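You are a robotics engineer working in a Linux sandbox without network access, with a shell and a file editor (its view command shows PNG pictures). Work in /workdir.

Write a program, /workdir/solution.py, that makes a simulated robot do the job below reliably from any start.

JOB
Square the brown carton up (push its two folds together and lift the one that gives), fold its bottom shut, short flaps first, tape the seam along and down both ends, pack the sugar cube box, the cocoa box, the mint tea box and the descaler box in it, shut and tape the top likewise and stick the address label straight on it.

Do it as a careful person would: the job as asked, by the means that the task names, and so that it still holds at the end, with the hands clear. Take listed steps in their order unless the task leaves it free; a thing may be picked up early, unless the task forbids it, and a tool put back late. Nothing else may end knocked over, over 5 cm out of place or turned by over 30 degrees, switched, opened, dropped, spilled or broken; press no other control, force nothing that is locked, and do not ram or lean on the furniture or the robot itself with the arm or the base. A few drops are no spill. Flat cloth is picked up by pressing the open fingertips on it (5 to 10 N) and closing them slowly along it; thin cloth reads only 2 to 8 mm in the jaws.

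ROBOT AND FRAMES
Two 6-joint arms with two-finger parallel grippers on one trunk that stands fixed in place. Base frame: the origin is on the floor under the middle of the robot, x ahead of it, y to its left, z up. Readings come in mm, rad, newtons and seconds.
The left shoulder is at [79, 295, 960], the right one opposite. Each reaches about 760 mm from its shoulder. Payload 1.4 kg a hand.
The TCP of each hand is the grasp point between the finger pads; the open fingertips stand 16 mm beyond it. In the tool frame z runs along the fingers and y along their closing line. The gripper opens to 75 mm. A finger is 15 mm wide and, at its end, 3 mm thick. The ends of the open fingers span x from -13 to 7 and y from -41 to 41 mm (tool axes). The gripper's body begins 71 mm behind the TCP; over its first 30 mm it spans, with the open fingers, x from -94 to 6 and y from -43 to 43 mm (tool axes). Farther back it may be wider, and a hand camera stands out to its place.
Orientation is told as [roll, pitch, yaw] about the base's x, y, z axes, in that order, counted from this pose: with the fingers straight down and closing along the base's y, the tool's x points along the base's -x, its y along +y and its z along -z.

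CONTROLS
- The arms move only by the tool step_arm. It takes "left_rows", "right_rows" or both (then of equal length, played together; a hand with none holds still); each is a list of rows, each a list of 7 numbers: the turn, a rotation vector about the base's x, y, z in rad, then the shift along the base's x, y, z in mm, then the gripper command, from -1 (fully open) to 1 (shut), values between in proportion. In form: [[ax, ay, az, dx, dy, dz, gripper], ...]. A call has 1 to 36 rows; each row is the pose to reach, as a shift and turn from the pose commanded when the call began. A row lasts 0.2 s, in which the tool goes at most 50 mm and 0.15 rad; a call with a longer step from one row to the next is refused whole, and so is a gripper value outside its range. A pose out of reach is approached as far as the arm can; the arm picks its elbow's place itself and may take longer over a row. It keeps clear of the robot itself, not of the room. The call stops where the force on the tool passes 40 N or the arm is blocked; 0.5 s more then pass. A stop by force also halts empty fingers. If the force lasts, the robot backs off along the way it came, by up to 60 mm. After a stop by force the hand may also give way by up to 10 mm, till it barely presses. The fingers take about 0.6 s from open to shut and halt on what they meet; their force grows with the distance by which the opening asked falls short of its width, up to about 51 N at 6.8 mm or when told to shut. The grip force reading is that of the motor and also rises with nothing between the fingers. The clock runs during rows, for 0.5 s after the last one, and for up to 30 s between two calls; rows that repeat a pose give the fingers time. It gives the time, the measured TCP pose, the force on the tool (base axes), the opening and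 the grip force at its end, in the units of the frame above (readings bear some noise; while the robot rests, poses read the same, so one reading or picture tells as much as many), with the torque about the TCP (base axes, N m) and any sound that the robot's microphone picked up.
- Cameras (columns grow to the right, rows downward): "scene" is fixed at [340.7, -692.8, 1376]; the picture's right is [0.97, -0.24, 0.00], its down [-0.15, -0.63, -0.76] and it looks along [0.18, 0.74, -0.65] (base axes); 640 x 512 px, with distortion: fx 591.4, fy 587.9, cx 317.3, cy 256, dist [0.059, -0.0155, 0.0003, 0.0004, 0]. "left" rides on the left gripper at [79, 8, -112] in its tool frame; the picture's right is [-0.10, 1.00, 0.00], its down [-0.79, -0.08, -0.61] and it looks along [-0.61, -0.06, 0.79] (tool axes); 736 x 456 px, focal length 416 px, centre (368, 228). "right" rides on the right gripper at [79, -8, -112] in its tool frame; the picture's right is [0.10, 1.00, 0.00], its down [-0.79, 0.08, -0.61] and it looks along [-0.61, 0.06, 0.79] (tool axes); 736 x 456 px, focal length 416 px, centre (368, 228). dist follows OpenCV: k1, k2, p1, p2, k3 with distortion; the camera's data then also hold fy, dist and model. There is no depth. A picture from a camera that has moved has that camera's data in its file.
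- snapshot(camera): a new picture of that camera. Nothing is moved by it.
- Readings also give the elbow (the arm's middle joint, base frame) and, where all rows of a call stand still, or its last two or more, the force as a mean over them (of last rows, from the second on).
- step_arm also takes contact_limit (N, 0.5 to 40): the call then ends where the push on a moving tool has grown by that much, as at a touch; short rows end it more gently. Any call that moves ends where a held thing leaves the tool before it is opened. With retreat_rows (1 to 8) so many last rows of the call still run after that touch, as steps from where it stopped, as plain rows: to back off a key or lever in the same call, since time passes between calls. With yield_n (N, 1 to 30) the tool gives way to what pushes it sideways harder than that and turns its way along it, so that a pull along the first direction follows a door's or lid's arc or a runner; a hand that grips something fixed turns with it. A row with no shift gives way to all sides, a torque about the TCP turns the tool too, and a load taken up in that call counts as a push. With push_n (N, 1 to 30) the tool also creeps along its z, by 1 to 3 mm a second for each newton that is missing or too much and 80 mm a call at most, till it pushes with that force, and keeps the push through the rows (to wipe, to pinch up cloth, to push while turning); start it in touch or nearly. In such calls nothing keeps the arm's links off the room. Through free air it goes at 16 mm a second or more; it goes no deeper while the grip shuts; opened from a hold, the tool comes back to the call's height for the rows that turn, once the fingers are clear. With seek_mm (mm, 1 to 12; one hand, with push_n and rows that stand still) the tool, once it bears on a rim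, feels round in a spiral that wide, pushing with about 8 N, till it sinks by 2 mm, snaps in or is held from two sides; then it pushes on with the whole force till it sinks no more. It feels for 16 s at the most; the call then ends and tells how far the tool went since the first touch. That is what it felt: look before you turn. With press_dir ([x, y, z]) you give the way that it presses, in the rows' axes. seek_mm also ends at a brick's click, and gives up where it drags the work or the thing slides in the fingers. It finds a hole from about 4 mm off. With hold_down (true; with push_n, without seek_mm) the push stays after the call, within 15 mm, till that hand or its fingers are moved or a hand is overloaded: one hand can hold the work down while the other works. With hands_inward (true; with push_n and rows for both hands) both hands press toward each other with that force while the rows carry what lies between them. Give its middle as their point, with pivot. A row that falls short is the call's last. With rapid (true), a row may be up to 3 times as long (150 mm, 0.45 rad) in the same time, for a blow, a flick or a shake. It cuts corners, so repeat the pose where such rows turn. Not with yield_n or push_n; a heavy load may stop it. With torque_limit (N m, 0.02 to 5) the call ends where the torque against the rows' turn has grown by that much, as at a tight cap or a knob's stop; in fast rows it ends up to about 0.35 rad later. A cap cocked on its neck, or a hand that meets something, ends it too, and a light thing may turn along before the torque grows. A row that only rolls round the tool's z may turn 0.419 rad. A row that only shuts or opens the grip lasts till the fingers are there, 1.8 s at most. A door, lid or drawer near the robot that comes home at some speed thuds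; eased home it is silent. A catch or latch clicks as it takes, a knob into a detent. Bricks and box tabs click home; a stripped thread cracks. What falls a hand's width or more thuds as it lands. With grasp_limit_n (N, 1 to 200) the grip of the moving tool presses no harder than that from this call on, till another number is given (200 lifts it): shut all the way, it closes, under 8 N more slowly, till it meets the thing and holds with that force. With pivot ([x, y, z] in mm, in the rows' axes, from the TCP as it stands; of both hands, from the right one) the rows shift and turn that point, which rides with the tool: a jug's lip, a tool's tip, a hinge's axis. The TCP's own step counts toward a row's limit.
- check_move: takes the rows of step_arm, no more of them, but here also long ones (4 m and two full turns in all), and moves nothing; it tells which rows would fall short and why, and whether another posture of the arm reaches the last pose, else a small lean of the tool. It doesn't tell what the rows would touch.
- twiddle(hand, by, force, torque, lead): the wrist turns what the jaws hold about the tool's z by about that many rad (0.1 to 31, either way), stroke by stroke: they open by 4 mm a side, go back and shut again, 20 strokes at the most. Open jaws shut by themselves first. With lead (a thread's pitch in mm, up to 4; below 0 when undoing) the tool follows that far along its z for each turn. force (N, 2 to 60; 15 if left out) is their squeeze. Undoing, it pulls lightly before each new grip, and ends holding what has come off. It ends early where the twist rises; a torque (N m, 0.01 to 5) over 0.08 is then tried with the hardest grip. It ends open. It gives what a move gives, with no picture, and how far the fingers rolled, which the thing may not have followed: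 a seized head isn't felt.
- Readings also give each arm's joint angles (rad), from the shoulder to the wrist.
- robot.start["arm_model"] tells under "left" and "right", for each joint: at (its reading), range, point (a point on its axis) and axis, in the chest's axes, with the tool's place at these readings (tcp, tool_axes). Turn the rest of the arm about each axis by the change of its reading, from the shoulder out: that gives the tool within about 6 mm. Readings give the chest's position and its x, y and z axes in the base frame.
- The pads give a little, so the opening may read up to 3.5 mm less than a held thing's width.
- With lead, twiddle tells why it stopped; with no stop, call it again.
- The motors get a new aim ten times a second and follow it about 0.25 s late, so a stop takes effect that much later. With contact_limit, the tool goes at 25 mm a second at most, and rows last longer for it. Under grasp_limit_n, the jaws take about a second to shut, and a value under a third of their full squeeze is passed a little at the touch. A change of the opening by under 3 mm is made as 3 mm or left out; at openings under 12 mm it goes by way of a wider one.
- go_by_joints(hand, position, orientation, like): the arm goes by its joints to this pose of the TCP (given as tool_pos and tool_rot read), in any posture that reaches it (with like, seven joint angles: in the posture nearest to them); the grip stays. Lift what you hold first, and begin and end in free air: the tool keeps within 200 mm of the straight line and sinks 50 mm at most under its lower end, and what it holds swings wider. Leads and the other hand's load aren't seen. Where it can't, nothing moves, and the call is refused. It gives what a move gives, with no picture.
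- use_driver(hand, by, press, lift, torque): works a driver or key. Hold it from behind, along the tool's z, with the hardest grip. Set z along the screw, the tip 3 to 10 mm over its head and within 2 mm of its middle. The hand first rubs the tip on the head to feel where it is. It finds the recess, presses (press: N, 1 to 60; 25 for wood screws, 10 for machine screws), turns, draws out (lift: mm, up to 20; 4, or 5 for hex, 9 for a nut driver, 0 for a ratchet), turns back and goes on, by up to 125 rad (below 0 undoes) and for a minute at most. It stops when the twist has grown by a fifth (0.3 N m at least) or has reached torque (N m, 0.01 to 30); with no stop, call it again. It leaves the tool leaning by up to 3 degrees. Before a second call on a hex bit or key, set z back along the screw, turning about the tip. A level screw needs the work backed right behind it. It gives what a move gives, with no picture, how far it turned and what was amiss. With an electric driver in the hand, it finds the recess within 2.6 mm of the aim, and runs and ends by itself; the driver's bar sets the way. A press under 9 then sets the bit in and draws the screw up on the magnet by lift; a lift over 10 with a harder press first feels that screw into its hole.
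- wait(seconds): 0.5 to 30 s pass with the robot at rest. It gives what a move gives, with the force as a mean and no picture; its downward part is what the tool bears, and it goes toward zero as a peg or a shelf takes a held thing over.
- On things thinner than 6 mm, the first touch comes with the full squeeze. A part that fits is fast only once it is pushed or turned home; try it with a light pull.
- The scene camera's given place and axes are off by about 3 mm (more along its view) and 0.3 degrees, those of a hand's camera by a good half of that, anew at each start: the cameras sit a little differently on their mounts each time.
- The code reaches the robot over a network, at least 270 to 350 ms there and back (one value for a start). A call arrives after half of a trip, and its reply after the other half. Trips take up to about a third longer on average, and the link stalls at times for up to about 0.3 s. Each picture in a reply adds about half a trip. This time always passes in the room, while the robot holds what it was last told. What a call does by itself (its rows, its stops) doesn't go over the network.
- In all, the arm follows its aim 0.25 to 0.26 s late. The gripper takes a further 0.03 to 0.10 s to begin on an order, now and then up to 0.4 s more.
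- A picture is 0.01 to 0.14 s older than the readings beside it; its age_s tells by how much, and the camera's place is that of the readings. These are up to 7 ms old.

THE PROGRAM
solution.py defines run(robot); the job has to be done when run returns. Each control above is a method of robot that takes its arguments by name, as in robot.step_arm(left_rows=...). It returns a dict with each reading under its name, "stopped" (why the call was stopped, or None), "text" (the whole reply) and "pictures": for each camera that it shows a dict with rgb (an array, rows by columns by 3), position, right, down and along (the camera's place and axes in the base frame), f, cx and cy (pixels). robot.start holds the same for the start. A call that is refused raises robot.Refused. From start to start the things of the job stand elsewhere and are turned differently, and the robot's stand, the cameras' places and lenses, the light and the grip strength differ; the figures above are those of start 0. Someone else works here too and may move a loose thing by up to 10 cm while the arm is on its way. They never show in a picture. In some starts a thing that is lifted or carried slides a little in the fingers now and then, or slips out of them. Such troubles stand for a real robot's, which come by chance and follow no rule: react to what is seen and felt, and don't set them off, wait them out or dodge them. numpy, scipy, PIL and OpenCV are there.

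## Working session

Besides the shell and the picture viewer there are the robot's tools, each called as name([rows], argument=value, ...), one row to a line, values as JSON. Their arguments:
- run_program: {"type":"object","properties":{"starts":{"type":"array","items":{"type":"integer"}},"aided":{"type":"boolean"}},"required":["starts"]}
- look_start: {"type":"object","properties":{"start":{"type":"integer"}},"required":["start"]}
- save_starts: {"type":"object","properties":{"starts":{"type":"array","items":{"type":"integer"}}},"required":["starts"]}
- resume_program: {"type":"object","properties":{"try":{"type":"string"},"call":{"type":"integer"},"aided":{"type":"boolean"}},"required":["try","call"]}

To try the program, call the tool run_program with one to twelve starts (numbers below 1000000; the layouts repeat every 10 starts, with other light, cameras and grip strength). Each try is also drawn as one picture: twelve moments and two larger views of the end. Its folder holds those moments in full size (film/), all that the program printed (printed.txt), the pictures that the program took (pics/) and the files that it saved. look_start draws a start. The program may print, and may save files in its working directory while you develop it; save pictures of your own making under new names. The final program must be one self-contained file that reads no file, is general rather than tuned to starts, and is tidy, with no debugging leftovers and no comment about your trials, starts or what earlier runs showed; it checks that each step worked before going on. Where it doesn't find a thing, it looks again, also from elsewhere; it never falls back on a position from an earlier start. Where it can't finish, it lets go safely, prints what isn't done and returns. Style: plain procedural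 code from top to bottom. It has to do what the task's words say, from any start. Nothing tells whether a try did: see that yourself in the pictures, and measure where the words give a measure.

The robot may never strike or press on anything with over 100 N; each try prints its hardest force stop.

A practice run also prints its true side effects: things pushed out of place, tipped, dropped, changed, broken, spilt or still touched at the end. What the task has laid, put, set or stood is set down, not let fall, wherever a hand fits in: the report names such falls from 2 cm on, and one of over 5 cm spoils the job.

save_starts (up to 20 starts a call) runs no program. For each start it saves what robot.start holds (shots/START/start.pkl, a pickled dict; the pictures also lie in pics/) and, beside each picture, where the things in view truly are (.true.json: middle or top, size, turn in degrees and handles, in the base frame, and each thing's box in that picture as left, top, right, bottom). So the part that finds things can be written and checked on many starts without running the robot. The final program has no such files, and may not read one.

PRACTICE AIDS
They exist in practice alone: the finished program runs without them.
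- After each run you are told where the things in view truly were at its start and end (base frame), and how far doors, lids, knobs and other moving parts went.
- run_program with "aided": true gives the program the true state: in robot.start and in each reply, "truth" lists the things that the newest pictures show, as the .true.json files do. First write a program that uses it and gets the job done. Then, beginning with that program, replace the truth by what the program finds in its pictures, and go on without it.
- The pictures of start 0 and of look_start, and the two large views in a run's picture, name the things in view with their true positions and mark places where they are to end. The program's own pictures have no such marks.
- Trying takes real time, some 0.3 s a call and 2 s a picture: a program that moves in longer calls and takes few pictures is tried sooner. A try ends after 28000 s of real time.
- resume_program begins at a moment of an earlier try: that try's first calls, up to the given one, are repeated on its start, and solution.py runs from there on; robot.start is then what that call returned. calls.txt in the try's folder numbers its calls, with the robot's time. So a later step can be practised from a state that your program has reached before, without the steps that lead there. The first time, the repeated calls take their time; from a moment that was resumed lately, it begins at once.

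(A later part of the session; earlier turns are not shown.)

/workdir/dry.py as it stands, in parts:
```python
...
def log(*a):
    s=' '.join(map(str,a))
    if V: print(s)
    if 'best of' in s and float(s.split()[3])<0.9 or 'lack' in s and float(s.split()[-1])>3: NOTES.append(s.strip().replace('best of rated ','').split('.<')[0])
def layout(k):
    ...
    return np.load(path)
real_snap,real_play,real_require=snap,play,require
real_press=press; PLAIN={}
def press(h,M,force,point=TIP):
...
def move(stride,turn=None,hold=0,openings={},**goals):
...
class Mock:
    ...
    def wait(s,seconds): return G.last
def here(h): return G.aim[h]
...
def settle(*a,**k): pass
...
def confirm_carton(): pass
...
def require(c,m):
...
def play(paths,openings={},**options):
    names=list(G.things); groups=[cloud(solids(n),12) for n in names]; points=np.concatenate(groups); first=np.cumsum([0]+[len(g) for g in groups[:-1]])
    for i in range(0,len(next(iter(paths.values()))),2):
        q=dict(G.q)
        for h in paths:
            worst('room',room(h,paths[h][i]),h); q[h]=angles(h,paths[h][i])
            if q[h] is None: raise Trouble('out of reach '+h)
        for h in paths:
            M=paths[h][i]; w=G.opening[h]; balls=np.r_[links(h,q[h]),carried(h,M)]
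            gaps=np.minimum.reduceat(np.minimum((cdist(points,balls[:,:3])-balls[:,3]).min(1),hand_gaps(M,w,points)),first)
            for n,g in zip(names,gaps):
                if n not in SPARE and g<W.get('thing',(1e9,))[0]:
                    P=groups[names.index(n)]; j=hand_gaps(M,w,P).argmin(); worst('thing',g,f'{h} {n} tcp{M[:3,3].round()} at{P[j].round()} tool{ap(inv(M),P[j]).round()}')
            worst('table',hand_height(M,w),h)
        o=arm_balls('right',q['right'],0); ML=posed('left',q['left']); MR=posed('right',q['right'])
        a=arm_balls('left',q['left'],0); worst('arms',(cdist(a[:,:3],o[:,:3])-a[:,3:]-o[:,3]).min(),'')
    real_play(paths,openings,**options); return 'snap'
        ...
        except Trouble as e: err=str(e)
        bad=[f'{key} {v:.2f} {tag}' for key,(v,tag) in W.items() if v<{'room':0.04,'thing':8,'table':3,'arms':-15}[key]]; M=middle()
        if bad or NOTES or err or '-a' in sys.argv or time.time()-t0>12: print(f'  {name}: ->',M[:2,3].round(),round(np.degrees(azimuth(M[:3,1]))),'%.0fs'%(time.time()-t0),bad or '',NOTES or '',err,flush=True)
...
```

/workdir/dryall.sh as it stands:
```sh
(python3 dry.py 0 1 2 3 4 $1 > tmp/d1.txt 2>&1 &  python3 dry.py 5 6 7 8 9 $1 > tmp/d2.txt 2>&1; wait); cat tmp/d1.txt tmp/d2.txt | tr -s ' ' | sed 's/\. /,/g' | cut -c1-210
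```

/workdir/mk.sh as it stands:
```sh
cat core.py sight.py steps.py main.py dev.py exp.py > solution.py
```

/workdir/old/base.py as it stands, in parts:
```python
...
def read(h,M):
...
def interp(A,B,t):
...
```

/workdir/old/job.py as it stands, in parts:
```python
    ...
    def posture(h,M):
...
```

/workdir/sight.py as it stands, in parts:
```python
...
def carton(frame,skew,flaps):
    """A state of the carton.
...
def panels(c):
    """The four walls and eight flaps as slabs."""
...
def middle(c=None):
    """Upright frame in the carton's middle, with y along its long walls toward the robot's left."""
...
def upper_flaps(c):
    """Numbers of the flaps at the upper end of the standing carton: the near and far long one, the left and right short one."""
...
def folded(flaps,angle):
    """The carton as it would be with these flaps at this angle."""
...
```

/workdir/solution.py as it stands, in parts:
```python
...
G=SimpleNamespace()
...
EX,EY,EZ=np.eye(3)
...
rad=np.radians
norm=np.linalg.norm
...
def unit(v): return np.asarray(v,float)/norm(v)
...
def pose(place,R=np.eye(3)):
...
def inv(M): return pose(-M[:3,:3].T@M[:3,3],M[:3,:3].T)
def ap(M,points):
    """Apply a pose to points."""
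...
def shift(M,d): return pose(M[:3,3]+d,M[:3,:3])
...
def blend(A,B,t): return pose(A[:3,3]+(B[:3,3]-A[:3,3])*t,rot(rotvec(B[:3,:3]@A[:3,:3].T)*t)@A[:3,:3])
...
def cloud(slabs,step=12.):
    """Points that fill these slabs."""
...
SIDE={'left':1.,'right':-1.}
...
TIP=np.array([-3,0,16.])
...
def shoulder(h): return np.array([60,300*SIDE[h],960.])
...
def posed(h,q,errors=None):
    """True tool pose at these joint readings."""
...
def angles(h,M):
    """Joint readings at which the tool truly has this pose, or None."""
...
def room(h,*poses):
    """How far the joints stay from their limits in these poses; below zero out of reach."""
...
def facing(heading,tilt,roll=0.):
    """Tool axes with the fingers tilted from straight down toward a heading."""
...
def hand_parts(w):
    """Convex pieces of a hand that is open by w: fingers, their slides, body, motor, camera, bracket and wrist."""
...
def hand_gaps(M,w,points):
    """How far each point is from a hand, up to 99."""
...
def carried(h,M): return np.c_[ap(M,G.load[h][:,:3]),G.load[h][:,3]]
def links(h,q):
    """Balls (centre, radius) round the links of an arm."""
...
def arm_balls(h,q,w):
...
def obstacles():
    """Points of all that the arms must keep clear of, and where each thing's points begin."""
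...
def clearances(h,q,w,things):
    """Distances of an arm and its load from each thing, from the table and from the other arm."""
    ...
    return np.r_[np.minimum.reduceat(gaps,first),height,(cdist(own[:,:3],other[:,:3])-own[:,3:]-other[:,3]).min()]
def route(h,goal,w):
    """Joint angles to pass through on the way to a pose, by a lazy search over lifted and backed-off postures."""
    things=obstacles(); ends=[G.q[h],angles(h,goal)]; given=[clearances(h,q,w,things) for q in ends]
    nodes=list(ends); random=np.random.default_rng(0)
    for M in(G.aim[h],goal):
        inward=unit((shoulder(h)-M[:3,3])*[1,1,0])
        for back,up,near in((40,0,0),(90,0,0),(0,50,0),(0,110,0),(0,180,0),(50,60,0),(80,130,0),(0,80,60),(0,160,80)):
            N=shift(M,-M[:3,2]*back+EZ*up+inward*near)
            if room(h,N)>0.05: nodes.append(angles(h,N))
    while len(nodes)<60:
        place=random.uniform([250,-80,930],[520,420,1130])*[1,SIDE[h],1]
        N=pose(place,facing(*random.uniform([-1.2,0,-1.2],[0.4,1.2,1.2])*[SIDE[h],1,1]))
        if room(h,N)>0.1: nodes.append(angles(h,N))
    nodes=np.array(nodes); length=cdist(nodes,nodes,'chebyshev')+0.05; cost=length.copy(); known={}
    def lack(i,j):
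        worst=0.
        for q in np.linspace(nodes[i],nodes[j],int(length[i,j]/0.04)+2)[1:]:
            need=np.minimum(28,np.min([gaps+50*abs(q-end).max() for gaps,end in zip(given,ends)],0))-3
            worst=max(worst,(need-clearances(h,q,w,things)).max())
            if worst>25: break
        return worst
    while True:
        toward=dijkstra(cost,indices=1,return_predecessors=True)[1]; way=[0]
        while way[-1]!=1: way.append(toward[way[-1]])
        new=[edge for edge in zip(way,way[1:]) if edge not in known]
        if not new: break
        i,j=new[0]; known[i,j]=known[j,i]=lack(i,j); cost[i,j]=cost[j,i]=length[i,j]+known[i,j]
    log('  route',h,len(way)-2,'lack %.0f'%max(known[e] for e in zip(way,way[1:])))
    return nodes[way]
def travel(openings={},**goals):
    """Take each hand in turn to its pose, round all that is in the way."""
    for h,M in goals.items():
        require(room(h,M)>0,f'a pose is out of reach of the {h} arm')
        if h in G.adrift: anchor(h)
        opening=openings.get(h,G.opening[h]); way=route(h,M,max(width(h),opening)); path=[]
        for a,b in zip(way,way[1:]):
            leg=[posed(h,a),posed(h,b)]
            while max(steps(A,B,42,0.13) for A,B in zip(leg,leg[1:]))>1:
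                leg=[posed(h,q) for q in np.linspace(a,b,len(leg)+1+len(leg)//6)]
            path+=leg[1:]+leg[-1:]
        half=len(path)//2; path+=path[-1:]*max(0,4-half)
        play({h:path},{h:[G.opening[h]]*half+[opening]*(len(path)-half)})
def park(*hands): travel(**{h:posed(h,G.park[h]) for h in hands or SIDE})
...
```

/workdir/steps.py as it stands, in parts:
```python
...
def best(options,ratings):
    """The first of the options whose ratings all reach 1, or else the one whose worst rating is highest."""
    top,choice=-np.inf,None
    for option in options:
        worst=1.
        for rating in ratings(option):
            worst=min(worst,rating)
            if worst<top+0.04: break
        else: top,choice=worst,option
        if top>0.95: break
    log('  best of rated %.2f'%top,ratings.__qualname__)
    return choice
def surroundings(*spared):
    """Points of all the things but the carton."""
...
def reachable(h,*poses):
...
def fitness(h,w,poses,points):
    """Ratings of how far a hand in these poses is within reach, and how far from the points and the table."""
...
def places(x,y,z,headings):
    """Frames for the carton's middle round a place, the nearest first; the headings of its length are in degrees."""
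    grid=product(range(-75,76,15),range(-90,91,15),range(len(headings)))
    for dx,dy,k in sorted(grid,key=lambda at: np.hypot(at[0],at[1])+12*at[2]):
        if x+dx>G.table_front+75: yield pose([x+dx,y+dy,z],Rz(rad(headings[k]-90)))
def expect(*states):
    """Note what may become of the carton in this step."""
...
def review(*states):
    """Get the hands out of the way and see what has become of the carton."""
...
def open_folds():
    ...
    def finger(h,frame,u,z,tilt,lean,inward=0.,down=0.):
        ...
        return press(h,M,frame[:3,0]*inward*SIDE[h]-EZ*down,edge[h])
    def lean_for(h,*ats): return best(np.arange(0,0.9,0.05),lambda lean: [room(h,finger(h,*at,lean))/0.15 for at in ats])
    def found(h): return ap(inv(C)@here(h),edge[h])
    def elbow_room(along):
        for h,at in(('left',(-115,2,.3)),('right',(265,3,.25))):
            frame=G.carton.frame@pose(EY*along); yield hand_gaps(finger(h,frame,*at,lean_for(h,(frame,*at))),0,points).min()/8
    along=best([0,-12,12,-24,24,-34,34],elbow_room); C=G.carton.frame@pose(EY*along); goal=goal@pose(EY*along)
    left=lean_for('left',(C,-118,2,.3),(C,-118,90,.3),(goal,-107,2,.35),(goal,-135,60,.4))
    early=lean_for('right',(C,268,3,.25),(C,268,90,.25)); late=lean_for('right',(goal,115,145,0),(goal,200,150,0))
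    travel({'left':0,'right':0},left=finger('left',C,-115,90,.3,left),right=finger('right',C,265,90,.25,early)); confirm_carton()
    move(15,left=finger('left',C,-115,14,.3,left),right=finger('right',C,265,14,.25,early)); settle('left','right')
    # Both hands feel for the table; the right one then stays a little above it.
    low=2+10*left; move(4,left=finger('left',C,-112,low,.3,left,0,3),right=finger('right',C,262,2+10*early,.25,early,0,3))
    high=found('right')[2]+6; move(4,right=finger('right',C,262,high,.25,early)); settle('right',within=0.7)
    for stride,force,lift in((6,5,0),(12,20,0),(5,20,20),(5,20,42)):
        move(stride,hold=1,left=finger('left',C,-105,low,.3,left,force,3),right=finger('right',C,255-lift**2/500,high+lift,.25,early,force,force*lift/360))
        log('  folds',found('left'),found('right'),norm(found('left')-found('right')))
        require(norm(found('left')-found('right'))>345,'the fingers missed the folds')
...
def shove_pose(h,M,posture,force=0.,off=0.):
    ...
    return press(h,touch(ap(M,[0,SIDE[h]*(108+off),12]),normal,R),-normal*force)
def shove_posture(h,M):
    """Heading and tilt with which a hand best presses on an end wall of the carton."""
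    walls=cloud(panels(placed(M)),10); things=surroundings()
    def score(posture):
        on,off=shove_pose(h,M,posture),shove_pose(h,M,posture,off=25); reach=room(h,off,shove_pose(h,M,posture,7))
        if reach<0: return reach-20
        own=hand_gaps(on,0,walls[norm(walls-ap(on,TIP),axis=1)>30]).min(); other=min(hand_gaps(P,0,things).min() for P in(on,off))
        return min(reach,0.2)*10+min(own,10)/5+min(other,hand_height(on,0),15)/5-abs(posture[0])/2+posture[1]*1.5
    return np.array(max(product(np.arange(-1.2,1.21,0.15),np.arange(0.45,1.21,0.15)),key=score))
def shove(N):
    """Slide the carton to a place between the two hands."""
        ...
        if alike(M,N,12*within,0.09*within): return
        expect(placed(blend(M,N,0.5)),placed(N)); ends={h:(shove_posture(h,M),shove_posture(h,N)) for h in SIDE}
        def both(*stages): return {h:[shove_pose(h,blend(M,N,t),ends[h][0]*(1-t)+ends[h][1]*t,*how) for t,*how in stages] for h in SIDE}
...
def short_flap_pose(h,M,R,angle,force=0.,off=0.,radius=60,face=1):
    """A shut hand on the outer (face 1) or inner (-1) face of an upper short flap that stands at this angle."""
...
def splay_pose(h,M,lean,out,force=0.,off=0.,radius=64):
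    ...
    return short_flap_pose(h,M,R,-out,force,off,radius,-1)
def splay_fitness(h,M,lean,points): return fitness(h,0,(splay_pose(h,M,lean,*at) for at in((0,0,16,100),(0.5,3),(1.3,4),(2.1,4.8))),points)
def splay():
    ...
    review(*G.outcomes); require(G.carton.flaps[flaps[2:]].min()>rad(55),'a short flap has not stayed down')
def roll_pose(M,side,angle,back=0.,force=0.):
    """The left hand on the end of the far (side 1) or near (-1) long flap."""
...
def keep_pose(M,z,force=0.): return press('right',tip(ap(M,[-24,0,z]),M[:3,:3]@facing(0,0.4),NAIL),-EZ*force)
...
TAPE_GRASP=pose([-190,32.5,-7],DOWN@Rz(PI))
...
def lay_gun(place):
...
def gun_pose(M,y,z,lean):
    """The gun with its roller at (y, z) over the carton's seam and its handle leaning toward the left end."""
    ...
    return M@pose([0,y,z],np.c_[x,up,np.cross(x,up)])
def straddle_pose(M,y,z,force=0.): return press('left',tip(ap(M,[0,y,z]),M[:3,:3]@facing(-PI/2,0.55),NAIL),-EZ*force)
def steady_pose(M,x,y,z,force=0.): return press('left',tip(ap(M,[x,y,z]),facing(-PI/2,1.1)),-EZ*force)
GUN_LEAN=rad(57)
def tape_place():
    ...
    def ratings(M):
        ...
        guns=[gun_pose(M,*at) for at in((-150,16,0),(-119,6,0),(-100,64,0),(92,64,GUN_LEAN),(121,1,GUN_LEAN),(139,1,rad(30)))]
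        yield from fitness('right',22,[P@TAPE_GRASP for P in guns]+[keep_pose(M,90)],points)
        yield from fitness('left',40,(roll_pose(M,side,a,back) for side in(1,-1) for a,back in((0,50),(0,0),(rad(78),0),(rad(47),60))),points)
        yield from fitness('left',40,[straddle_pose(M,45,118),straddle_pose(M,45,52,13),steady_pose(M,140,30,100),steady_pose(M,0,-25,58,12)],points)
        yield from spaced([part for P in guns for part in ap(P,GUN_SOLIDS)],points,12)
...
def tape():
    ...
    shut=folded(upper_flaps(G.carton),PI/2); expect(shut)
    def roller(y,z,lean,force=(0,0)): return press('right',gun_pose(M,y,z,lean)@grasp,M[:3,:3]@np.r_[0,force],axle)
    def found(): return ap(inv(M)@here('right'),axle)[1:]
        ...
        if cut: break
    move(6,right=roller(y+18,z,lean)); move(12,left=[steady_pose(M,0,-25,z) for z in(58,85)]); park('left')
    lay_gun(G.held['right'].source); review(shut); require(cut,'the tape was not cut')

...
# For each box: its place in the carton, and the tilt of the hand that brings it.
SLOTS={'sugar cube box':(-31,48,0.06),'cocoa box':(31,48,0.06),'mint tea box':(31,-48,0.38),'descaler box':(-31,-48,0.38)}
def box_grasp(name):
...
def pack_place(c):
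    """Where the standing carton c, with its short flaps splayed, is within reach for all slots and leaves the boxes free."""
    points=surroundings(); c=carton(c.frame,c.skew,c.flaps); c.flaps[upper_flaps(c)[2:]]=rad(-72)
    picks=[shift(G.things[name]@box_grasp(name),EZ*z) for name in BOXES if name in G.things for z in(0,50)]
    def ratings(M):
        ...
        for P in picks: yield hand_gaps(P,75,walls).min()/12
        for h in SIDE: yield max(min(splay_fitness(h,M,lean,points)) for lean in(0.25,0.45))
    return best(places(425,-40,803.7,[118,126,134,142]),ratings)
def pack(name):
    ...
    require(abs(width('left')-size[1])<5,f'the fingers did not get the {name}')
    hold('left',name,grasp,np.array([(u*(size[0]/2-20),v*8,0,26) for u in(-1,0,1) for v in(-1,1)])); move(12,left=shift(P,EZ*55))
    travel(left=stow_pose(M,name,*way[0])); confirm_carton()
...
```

```bash
cd /workdir && cat > ed.py <<'EOF'
class F:
    def __init__(s,name): s.name=name; s.s=open('/workdir/'+name).read()
    def __enter__(s): return s
    def __exit__(s,*e):
        if e[0] is None: open('/workdir/'+s.name,'w').write(s.s)
    def sub(s,a,b):
        assert a in s.s,a
        s.s=s.s.replace(a,b)
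    def between(s,a,b,new):
        i=s.s.index(a); j=s.s.index(b,i+1) if b else len(s.s); s.s=s.s[:i]+new+s.s[j:]
EOF
python3 - <<'EOF'
from ed import F
with F('core.py') as f:
    f.between("def route(","def travel",'''def route(h,goal,w):
    """Joint angles to pass through on the way to a pose, by a lazy search over lifted and backed-off postures."""
    things=obstacles(); ends=[G.q[h],angles(h,goal)]; given=[clearances(h,q,w,things) for q in ends]
    def lack(q):
        """By how much a posture comes too near to something; near the ends of the way, their own gaps must do."""
        need=np.minimum(28,np.min([gaps+50*abs(q-end).max() for gaps,end in zip(given,ends)],0))-3
        return (need-clearances(h,q,w,things)).max()
    def toll(a,b):
        worst=0.
        for q in np.linspace(a,b,int(abs(a-b).max()/0.04)+2)[1:]:
            worst=max(worst,lack(q))
            if worst>25: break
        return (worst/7)**2
    if toll(*ends)<0.05: return np.array(ends)
    random=np.random.default_rng(0); stops=[]
    for M in(G.aim[h],goal):
        inward=unit((shoulder(h)-M[:3,3])*[1,1,0])
        for back,up,near in((40,0,0),(90,0,0),(0,50,0),(0,110,0),(0,180,0),(50,60,0),(80,130,0),(0,80,60),(0,160,80)):
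            stops.append(shift(M,-M[:3,2]*back+EZ*up+inward*near))
    for _ in range(70):
        place=random.uniform([250,-80,930],[520,420,1130])*[1,SIDE[h],1]
        stops.append(pose(place,facing(*random.uniform([-1.2,0,-1.2],[0.4,1.2,1.2])*[SIDE[h],1,1])))
    nodes=np.array(ends+[q for q in(angles(h,M) for M in stops if room(h,M)>0.06) if lack(q)<3])
    cost=cdist(nodes,nodes,'chebyshev')+0.05; known=np.zeros(cost.shape,bool)
    while True:
        toward=dijkstra(cost+1e3*~known*(known.sum()>240),indices=1,return_predecessors=True)[1]; way=[0]
        while way[-1]!=1: way.append(toward[way[-1]])
        new=[edge for edge in zip(way,way[1:]) if not known[edge]]
        if not new: break
        i,j=new[-1 if 1 in new[-1] else 0]; known[i,j]=known[j,i]=True; cost[i,j]=cost[j,i]=cost[i,j]+toll(nodes[i],nodes[j])
    log('  route',h,len(way)-2,known.sum()//2,'lack %.0f'%(7*max(toll(nodes[i],nodes[j]) for i,j in zip(way,way[1:]))**.5))
    return nodes[way]
''')
with F('steps.py') as f:
    f.sub("""        worst=1.
        for rating in ratings(option):
            worst=min(worst,rating)
            if worst<top+0.04: break
        else: top,choice=worst,option""","""        worst=1.; DEV.k=0
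        for rating in ratings(option):
            DEV.k+=1
            if rating<worst: DEV.w=DEV.k
            worst=min(worst,rating)
            if worst<top+0.04: break
        else: top,choice=worst,option; DEV.at=vars(DEV).get('w')""")
    f.sub("%top,ratings.__qualname__)","%top,'@%s'%DEV.at,ratings.__qualname__)")
    f.sub("if x+dx>G.table_front+75","if x+dx>G.table_front+60")
    f.between("    def elbow_room(along):","    travel({'left':0,'right':0},left=finger",'''    def leans(C,goal):
        """The fingers' leans, and how well each will do: the left hand's, and the right hand's at first and at last."""
        needs=[('left',(C,-118,90,.3,0),(C,-105,2,.3,20),(goal,-107,2,.35,12),(goal,-135,60,.4,0)),('right',(C,268,90,.25,0),(C,255,9,.25,20)),('right',(goal,115,145,0,5),(goal,200,150,0,0))]
        for h,*ats in needs:
            def ratings(lean):
                for *at,force in ats: yield reachable(h,finger(h,*at,lean,force))/1.2; yield hand_gaps(finger(h,*at,lean),0,points).min()/6
            lean=best(np.arange(0,0.8,0.05),ratings); yield lean,min(ratings(lean))
    C=G.carton.frame; offset=best([pose(EY*y) for y in(0,-12,12,-24,24,-34,34)],lambda offset: (rating for _,rating in leans(C@offset,goal@offset)))
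    C,goal=C@offset,goal@offset; left,early,late=(lean for lean,_ in leans(C,goal))
''')
    f.between("    def lean_for(","    def found(h)","")
    f.between("def shove_posture","def shove(N)",'''def shove_postures(h,M,N):
    """Heading and tilt with which a hand presses on an end wall of the carton, at M and at N."""
    points=surroundings(); walls=ap(inv(middle()),cloud(panels(G.carton),10)); walls=walls[norm(walls-[0,108*SIDE[h],12],axis=1)>30]
    def ratings(A,posture):
        yield from fitness(h,0,[shove_pose(h,A,posture,off=off) for off in(25,0)],points); yield reachable(h,shove_pose(h,A,posture,7))
        yield hand_gaps(inv(A)@shove_pose(h,A,posture),0,walls).min()/6
    options=[np.array(posture) for posture in product(np.arange(-1.2,1.21,0.15),np.arange(0.45,1.1,0.15))]
    def liking(posture): return abs(posture[0])/2-posture[1]
    last=best(sorted(options,key=liking),lambda posture: ratings(N,posture))
    def on_the_way(first): return(rating for t in(0,0.25,0.5,0.75) for rating in ratings(blend(M,N,t),first*(1-t)+last*t))
    return best(sorted(options,key=liking),on_the_way),last
''')
    f.sub("ends={h:(shove_posture(h,M),shove_posture(h,N)) for h in SIDE}","ends={h:shove_postures(h,M,N) for h in SIDE}")
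    f.between("def splay_fitness","def roll_pose",'''# How far each short flap is bent outward; it springs back to six tenths of that.
SPLAY={'left':rad(120),'right':rad(88)}
def splay_fitness(h,M,lean,points): return fitness(h,0,(splay_pose(h,M,lean,*at) for at in((0,0,16,100),(0.5,3),(1.2,4),(SPLAY[h],4.5))),points)
def splay():
    """Bend the short top flaps outward, out of the way of the hand that packs."""
    M=middle(); points=surroundings(); flaps=upper_flaps(G.carton)[2:]; rest=-0.6*np.array(list(SPLAY.values()))
    if all(G.carton.flaps[flaps]<rest+0.3): return
    lean={h:best(np.arange(0.25,0.9,0.05),lambda lean: splay_fitness(h,M,lean,points)) for h in SIDE}
    start=dict(zip(SIDE,np.clip(-G.carton.flaps[flaps],0,1))); expect(folded(flaps,rest))
    def both(*stages): return {h:[splay_pose(h,M,lean[h],max(start[h],part*SPLAY[h]),*how) for part,*how in stages] for h in SIDE}
    travel({'left':0,'right':0},**{h:way[0] for h,way in both((0,0,16,100)).items()}); confirm_carton(); settle('left','right')
    move(10,**both((0,0,14),(0,0,4))); outs={h:np.clip(rad(range(0,121,10)),start[h],SPLAY[h]) for h in SIDE}
    move(10,hold=1,**{h:[splay_pose(h,M,lean[h],out,np.interp(out,[0,0.5,2.1],[0,3.2,4.8])) for out in outs[h]] for h in SIDE}); wait(5)
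    move(10,**both((0.83,2.8),(0.71,1.2),(0.58,),(0.5,0,25)))
    review(*G.outcomes); require(all(G.carton.flaps[flaps]<rest+0.35),'a short flap still stands up')
def fold_postures(h,M,keys):
    """Heading and tilt of a hand at each of these angles of its short flap, clear of the long flaps."""
    points=surroundings(); long=cloud(panels(G.carton)[4+upper_flaps(G.carton)[:2]],8); chosen=[]
    options=[np.array(posture) for posture in product(np.arange(0,1.6,0.1),np.arange(0.15,1.1,0.1))]
    for angle in keys[::-1]:
        usual=[1.3,np.interp(angle,[-1.5,0,1.2,2.3,2.65],[0.9,1.05,0.8,0.5,0.3])]; later=chosen[0] if chosen else(angle,np.array(usual))
        def ratings(posture):
            for t in(0,0.5):
                between=posture*(1-t)+later[1]*t if chosen else posture; a=angle*(1-t)+later[0]*t; R=facing(-SIDE[h]*between[0],between[1])
                P=short_flap_pose(h,M,R,a,0,0,102 if a==keys[0] else 60); yield from fitness(h,0,[P],points)
                yield reachable(h,short_flap_pose(h,M,R,a,5*(a>=0))); yield hand_gaps(P,0,long).min()/9
        chosen.insert(0,(angle,best(sorted(options,key=lambda posture: norm(posture-usual)+norm(posture-later[1])/2),ratings)))
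    log('  postures',h,[p for _,p in chosen])
    return np.array([posture for _,posture in chosen]).T
def fold_short(farthest):
    """Press both short flaps in past level and hold them there, so that they stay down."""
    M=middle(); flaps=upper_flaps(G.carton)[2:]; splayed=dict(zip(SIDE,np.maximum(-G.carton.flaps[flaps],0))); rest=farthest*0.62
    keys={h:[-splayed[h]-0.33,0,0.7,1.4,farthest] for h in SIDE}; postures={h:fold_postures(h,M,keys[h]) for h in SIDE}; expect(folded(flaps,rest))
    def at(h,angle,*how):
        heading,tilt=(np.interp(angle,keys[h],values) for values in postures[h])
        return short_flap_pose(h,M,facing(-SIDE[h]*heading,tilt),angle,*how)
    travel({'left':0,'right':0},**{h:at(h,keys[h][0],0,0,102) for h in SIDE}); confirm_carton(); settle('left','right')
    move(10,**{h:[at(h,keys[h][0]*(1-t),2*t*splayed[h],0,80-20*t) for t in np.linspace(0,1,7)] for h in SIDE})
    move(10,**{h:[at(h,rad(a),min(4,a/10+3*splayed[h])) for a in range(0,61,10)] for h in SIDE})
    move(10,hold=2,**{h:[at(h,a,0.5+a*1.9+splayed[h]) for a in np.linspace(rad(70),farthest,9)] for h in SIDE}); wait(30)
    log('  short',[ap(inv(M)@here(h),TIP) for h in SIDE])
    move(10,**{h:[at(h,*stage) for stage in((farthest-0.26,3.5),(farthest-0.52,2),(rest,),(rest,0,30),(rad(85),0,90))] for h in SIDE})
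    review(*G.outcomes); require(G.carton.flaps[flaps].min()>rad(55),'a short flap has not stayed down')
''')
    f.sub("c.flaps[upper_flaps(c)[2:]]=rad(-72)","c.flaps[upper_flaps(c)[2:]]=[-0.6*SPLAY[h] for h in SIDE]")
    f.sub("for lean in(0.25,0.45))","for lean in(0.3,0.55,0.8))")
    f.sub("[118,126,134,142]","[118,126,134,142,150,156]")
    f.sub("0.38),'descaler box':(-31,-48,0.38)}","0.41),'descaler box':(-31,-48,0.41)}")
    f.sub("move(12,left=shift(P,EZ*55))","move(12,left=[shift(P,EZ*8),shift(P,EZ*55-P[:3,0]*[-12,-12,0])])")
    f.sub("""def straddle_pose""","""def roller_pose(M,grasp,y,z,lean,force=(0,0)): return press('right',gun_pose(M,y,z,lean)@grasp,M[:3,:3]@np.r_[0,force],inv(grasp)[:3,3])
def straddle_pose""")
    f.sub("""        yield from fitness('right',22,[P@TAPE_GRASP for P in guns]+[keep_pose(M,90)],points)
""","""        yield from fitness('right',22,[P@TAPE_GRASP for P in guns]+[keep_pose(M,90)],points)
        yield reachable('right',roller_pose(M,TAPE_GRASP,121,1,GUN_LEAN,(-4.3,0)))*3
""")
    f.sub("def roller(y,z,lean,force=(0,0)): return press('right',gun_pose(M,y,z,lean)@grasp,M[:3,:3]@np.r_[0,force],axle)","def roller(*at): return roller_pose(M,grasp,*at)")
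    f.sub("park('left')\n    lay_gun(","park('left')\n    move(12,right=roller(y+25,z+90,rad(30))); lay_gun(")
with F('dry.py') as f:
    f.between("        o=arm_balls('right'","    real_play","""        ML=posed('left',q['left']); MR=posed('right',q['right']); V=np.concatenate(hand_parts(G.opening['right'])); V=ap(MR,np.r_[V,(V+np.roll(V,1,0))/2,(V+np.roll(V,2,0))/2,(V+np.roll(V,4,0))/2][:len(V)*4])
        o=np.r_[links('right',q['right']),carried('right',MR)]; a=links('left',q['left'])
        worst('arms',min((cdist(a[:,:3],o[:,:3])-a[:,3:]-o[:,3]).min(),hand_gaps(ML,G.opening['left'],V).min(),(hand_gaps(ML,G.opening['left'],o[:,:3])-o[:,3]).min(),(hand_gaps(MR,G.opening['right'],a[:,:3])-a[:,3]).min()),f'L{ap(inv(middle()),ML[:3,3]).round()} R{ap(inv(middle()),MR[:3,3]).round()}')
""")
    f.sub("'arms':-15","'arms':6"); f.sub("float(s.split()[-1])>3","float(s.split()[-1])>5"); f.sub("float(s.split()[3])<0.9 or","float(s.split()[3])<0.6 and 'leans' not in s or"); f.sub("'thing':8","'thing':4")
EOF
sh dryall.sh
```

```text
== layout 0 front 311.0
 open the carton: -> [ 495,-114.] 90 1s ['thing 3.52 right tape gun tcp[ 425,-316,770.] at[ 503,-378,808.] tool[-92,-27,-46.]'] 
 fold the short bottom flaps: -> [435,-20.] 90 1s ['arms -7.45 L[-2,71,18.] R[ -2,-71,18.]'] 
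 move the carton for taping: -> [490,-85.] 140 3s ['0.51 @6 shove_postures'] 
 tape the seam: -> [490,-85.] 140 6s ['arms 3.89 L[ 0,47,69.] R[ 9,-67,218.]'] 
 move the carton for turning: -> [500,-45.] 90 1s ['0.51 @6 shove_postures'] 
 fold the short top flaps: -> [410,-55.] 118 2s ['arms -2.65 L[-3,64,28.] R[ -3,-64,28.]'] 
 move the carton for taping: -> [ 505,-115.] 135 7s ['thing 2.15 right tape gun tcp[ 602,-228,823.] at[ 574,-367,808.] tool[ 100,12,-102.]'] ['0.18 @2 shove_postures', '0.57 @24 shove_postures'] 
 tape the seam: -> [ 505,-115.] 135 3s ['room -0.05 right pressed', 'arms -2.01 L[ 11,-14,63.] R[ 4,195,152.]'] 
== layout 1 front 318.0
 open the carton: -> [495,-84.] 90 1s ['thing 3.55 right tape gun tcp[ 428,-248,770.] at[ 503,-317,808.] tool[-95,-27,-46.]'] 
 fold the short bottom flaps: -> [420,-20.] 90 1s ['arms -7.45 L[-2,71,18.] R[ -2,-71,18.]'] 
 move the carton for taping: -> [490,-85.] 140 1s ['0.51 @6 shove_postures'] 
 tape the seam: -> [490,-85.] 140 7s ['arms 3.89 L[ 0,47,69.] R[ 9,-67,218.]'] 
 move the carton for turning: -> [500,-30.] 90 1s ['0.51 @6 shove_postures'] 
 fold the short top flaps: -> [425,-40.] 126 4s ['room -0.01 right pressed', 'arms -2.65 L[-3,64,28.] R[ -3,-64,28.]'] ['route left 1 52 lack 7'] 
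 move the carton for taping: -> [520,-85.] 140 7s ['thing -0.97 right tape gun tcp[ 512,-167,823.] at[ 536,-303,808.] tool[ 97,21,-98.]'] ['-0.72 @6 shove_postures', '-0.02 @24 shove_postures'] 
 tape the seam: -> [520,-85.] 140 3s ['room -0.08 right pressed', 'arms 3.13 L[-0,47,67.] R[ 2,-38,184.]'] 
== layout 2 front 315.0
 fold the short bottom flaps: -> [435,10.] 90 1s ['arms -7.45 L[-2,71,18.] R[ -2,-71,18.]'] 
 move the carton for taping: -> [490,-85.] 140 4s ['0.51 @6 shove_postures'] 
 tape the seam: -> [490,-85.] 140 8s ['arms 3.89 L[ 0,47,69.] R[ 9,-67,218.]'] 
 move the carton for turning: -> [500,-30.] 90 1s ['0.51 @6 shove_postures'] 
 fold the short top flaps: -> [425,-40.] 118 2s ['arms -2.65 L[-3,64,28.] R[ -3,-64,28.]'] 
 move the carton for taping: -> [520,-85.] 140 6s ['thing -1.09 right tape gun tcp[ 491,-169,823.] at[ 537,-298,808.] tool[ 97,-0,-97.]'] ['-0.72 @6 shove_postures', '-0.01 @2 shove_postures'] 
 tape the seam: -> [520,-85.] 140 3s ['room -0.08 right', 'arms 3.13 L[ 0,47,67.] R[ 2,-38,184.]'] 
== layout 3 front 307.0
 open the carton: -> [ 480,-159.] 90 2s ['thing 3.41 left label tcp[493,80,770.] at[559,116,825.] tool[-72,27,-53.]'] 
 fold the short bottom flaps: -> [450,-20.] 90 1s ['arms -7.45 L[-2,71,18.] R[ -2,-71,18.]'] 
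 move the carton for taping: -> [490,-85.] 140 3s ['0.51 @6 shove_postures'] 
 tape the seam: -> [490,-85.] 140 8s ['arms 3.89 L[ 0,47,69.] R[ 9,-67,218.]'] 
 move the carton for turning: -> [500,-75.] 90 1s ['0.51 @6 shove_postures'] 
 fold the short top flaps: -> [425,-40.] 156 1s ['room -1.00 right pressed', 'arms -9.25 L[-3,64,28.] R[ -3,-63,29.]'] out of reach right
== layout 4 front 265.0
 fold the short bottom flaps: -> [420,-20.] 90 1s ['arms -7.45 L[-2,71,18.] R[ -2,-71,18.]'] 
 move the carton for taping: -> [490,-85.] 140 1s ['0.51 @6 shove_postures'] 
 tape the seam: -> [490,-85.] 140 5s ['arms 3.89 L[ 0,47,69.] R[ 9,-67,218.]'] 
 move the carton for turning: -> [500,-90.] 90 1s ['0.51 @6 shove_postures'] 
 lay the carton down: -> [450,-20.] 90 2s ['thing 3.34 left beyond the boxes tcp[464,112,885.] at[499,364,845.] tool[ -87,-41,-239.]'] ['0.34 @14 tumble'] 
 fold the short top flaps: -> [395,-55.] 156 3s ['room -0.32 right pressed', 'arms -9.25 L[-3,64,28.] R[ -3,-63,29.]'] ['route left 2 43 lack 9'] 
 move the carton for taping: -> [ 490,-130.] 130 6s ['0.51 @2 shove_postures', 'route left 1 51 lack 14'] 
 tape the seam: -> [ 490,-130.] 130 3s ['room 0.02 right pressed', 'arms -11.21 L[ 10,-13,63.] R[ 4,194,149.]'] 
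== layout 5 front 358.0
 open the carton: -> [ 529,-191.] 106 1s ['room -1.00 left pressed', 'thing 2.56 right tape gun tcp[ 596,-373,768.] at[ 579,-433,808.] tool[ 8,-42,-61.]'] a pose is out of reach of the left arm
== layout 6 front 250.0
 fold the short bottom flaps: -> [435,-20.] 90 1s ['arms -7.45 L[-2,71,18.] R[ -2,-71,18.]'] 
 move the carton for taping: -> [490,-85.] 140 3s ['0.51 @6 shove_postures'] 
 tape the seam: -> [490,-85.] 140 7s ['arms 3.89 L[ 0,47,69.] R[ 9,-67,218.]'] 
 move the carton for turning: -> [500,-60.] 90 1s ['0.51 @6 shove_postures'] 
 fold the short top flaps: -> [425,-40.] 142 3s ['room -1.00 right pressed', 'arms -3.10 L[-3,61,35.] R[ -3,-61,35.]'] ['route left 2 59 lack 9'] out of reach right
== layout 7 front 350.0
 open the carton: -> [ 525,-174.] 90 3s ['0.54 @1 open_folds'] 
 fold the short bottom flaps: -> [450,-20.] 90 2s ['arms -7.45 L[-2,71,18.] R[ -2,-71,18.]'] 
 move the carton for taping: -> [490,-85.] 140 3s ['0.51 @6 shove_postures'] 
 tape the seam: -> [490,-85.] 140 6s ['arms 3.89 L[ 0,47,69.] R[ 9,-67,218.]'] 
 move the carton for turning: -> [ 575,-105.] 90 1s ['0.51 @6 shove_postures'] 
 lay the carton down: -> [510,-35.] 90 1s ['room -0.01 right pressed'] ['0.34 @15 tumble'] 
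 fold the short top flaps: -> [425,-55.] 156 1s ['room -1.00 right pressed', 'arms -9.25 L[-3,64,28.] R[ -3,-63,29.]'] out of reach right
== layout 8 front 239.0
 fold the short bottom flaps: -> [405,-20.] 90 1s ['arms -7.45 L[-2,71,18.] R[ -2,-71,18.]'] 
 move the carton for taping: -> [490,-85.] 140 3s ['0.51 @6 shove_postures'] 
 tape the seam: -> [490,-85.] 140 8s ['arms 3.89 L[ 0,47,69.] R[ 9,-67,218.]'] 
 move the carton for turning: -> [500,-30.] 90 1s ['0.51 @6 shove_postures'] 
 pack the mint tea box: -> [425,-40.] 118 2s ['thing 3.25 left label tcp[446,235,833.] at[498,220,825.] tool[-41,-26,26.]'] 
 fold the short top flaps: -> [425,-40.] 118 2s ['arms -2.65 L[-3,64,28.] R[ -3,-64,28.]'] 
 move the carton for taping: -> [ 505,-115.] 135 6s ['thing -0.33 right tape gun tcp[ 579,-208,823.] at[ 580,-345,808.] tool[ 98,-14,-97.]'] ['0.02 @4 shove_postures', '0.40 @22 shove_postures'] 
 tape the seam: -> [ 505,-115.] 135 4s ['room -0.05 right pressed', 'arms -2.01 L[ 11,-14,63.] R[ 4,195,152.]'] 
== layout 9 front 298.0
 open the carton: -> [ 495,-114.] 90 1s ['thing 0.62 right tape gun tcp[ 419,-311,770.] at[ 463,-347,808.] tool[-49,-19,-44.]'] 
 fold the short bottom flaps: -> [435,-20.] 90 2s ['arms -7.45 L[-2,71,18.] R[ -2,-71,18.]'] 
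 move the carton for taping: -> [490,-85.] 140 3s ['0.51 @6 shove_postures'] 
 tape the seam: -> [490,-85.] 140 7s ['arms 3.89 L[ 0,47,69.] R[ 9,-67,218.]'] 
 move the carton for turning: -> [500,-45.] 90 1s ['0.51 @6 shove_postures'] 
 fold the short top flaps: -> [425,-40.] 150 2s ['room -1.00 right pressed', 'arms -3.70 L[-3,64,28.] R[ -4,-63,28.]'] out of reach right
```

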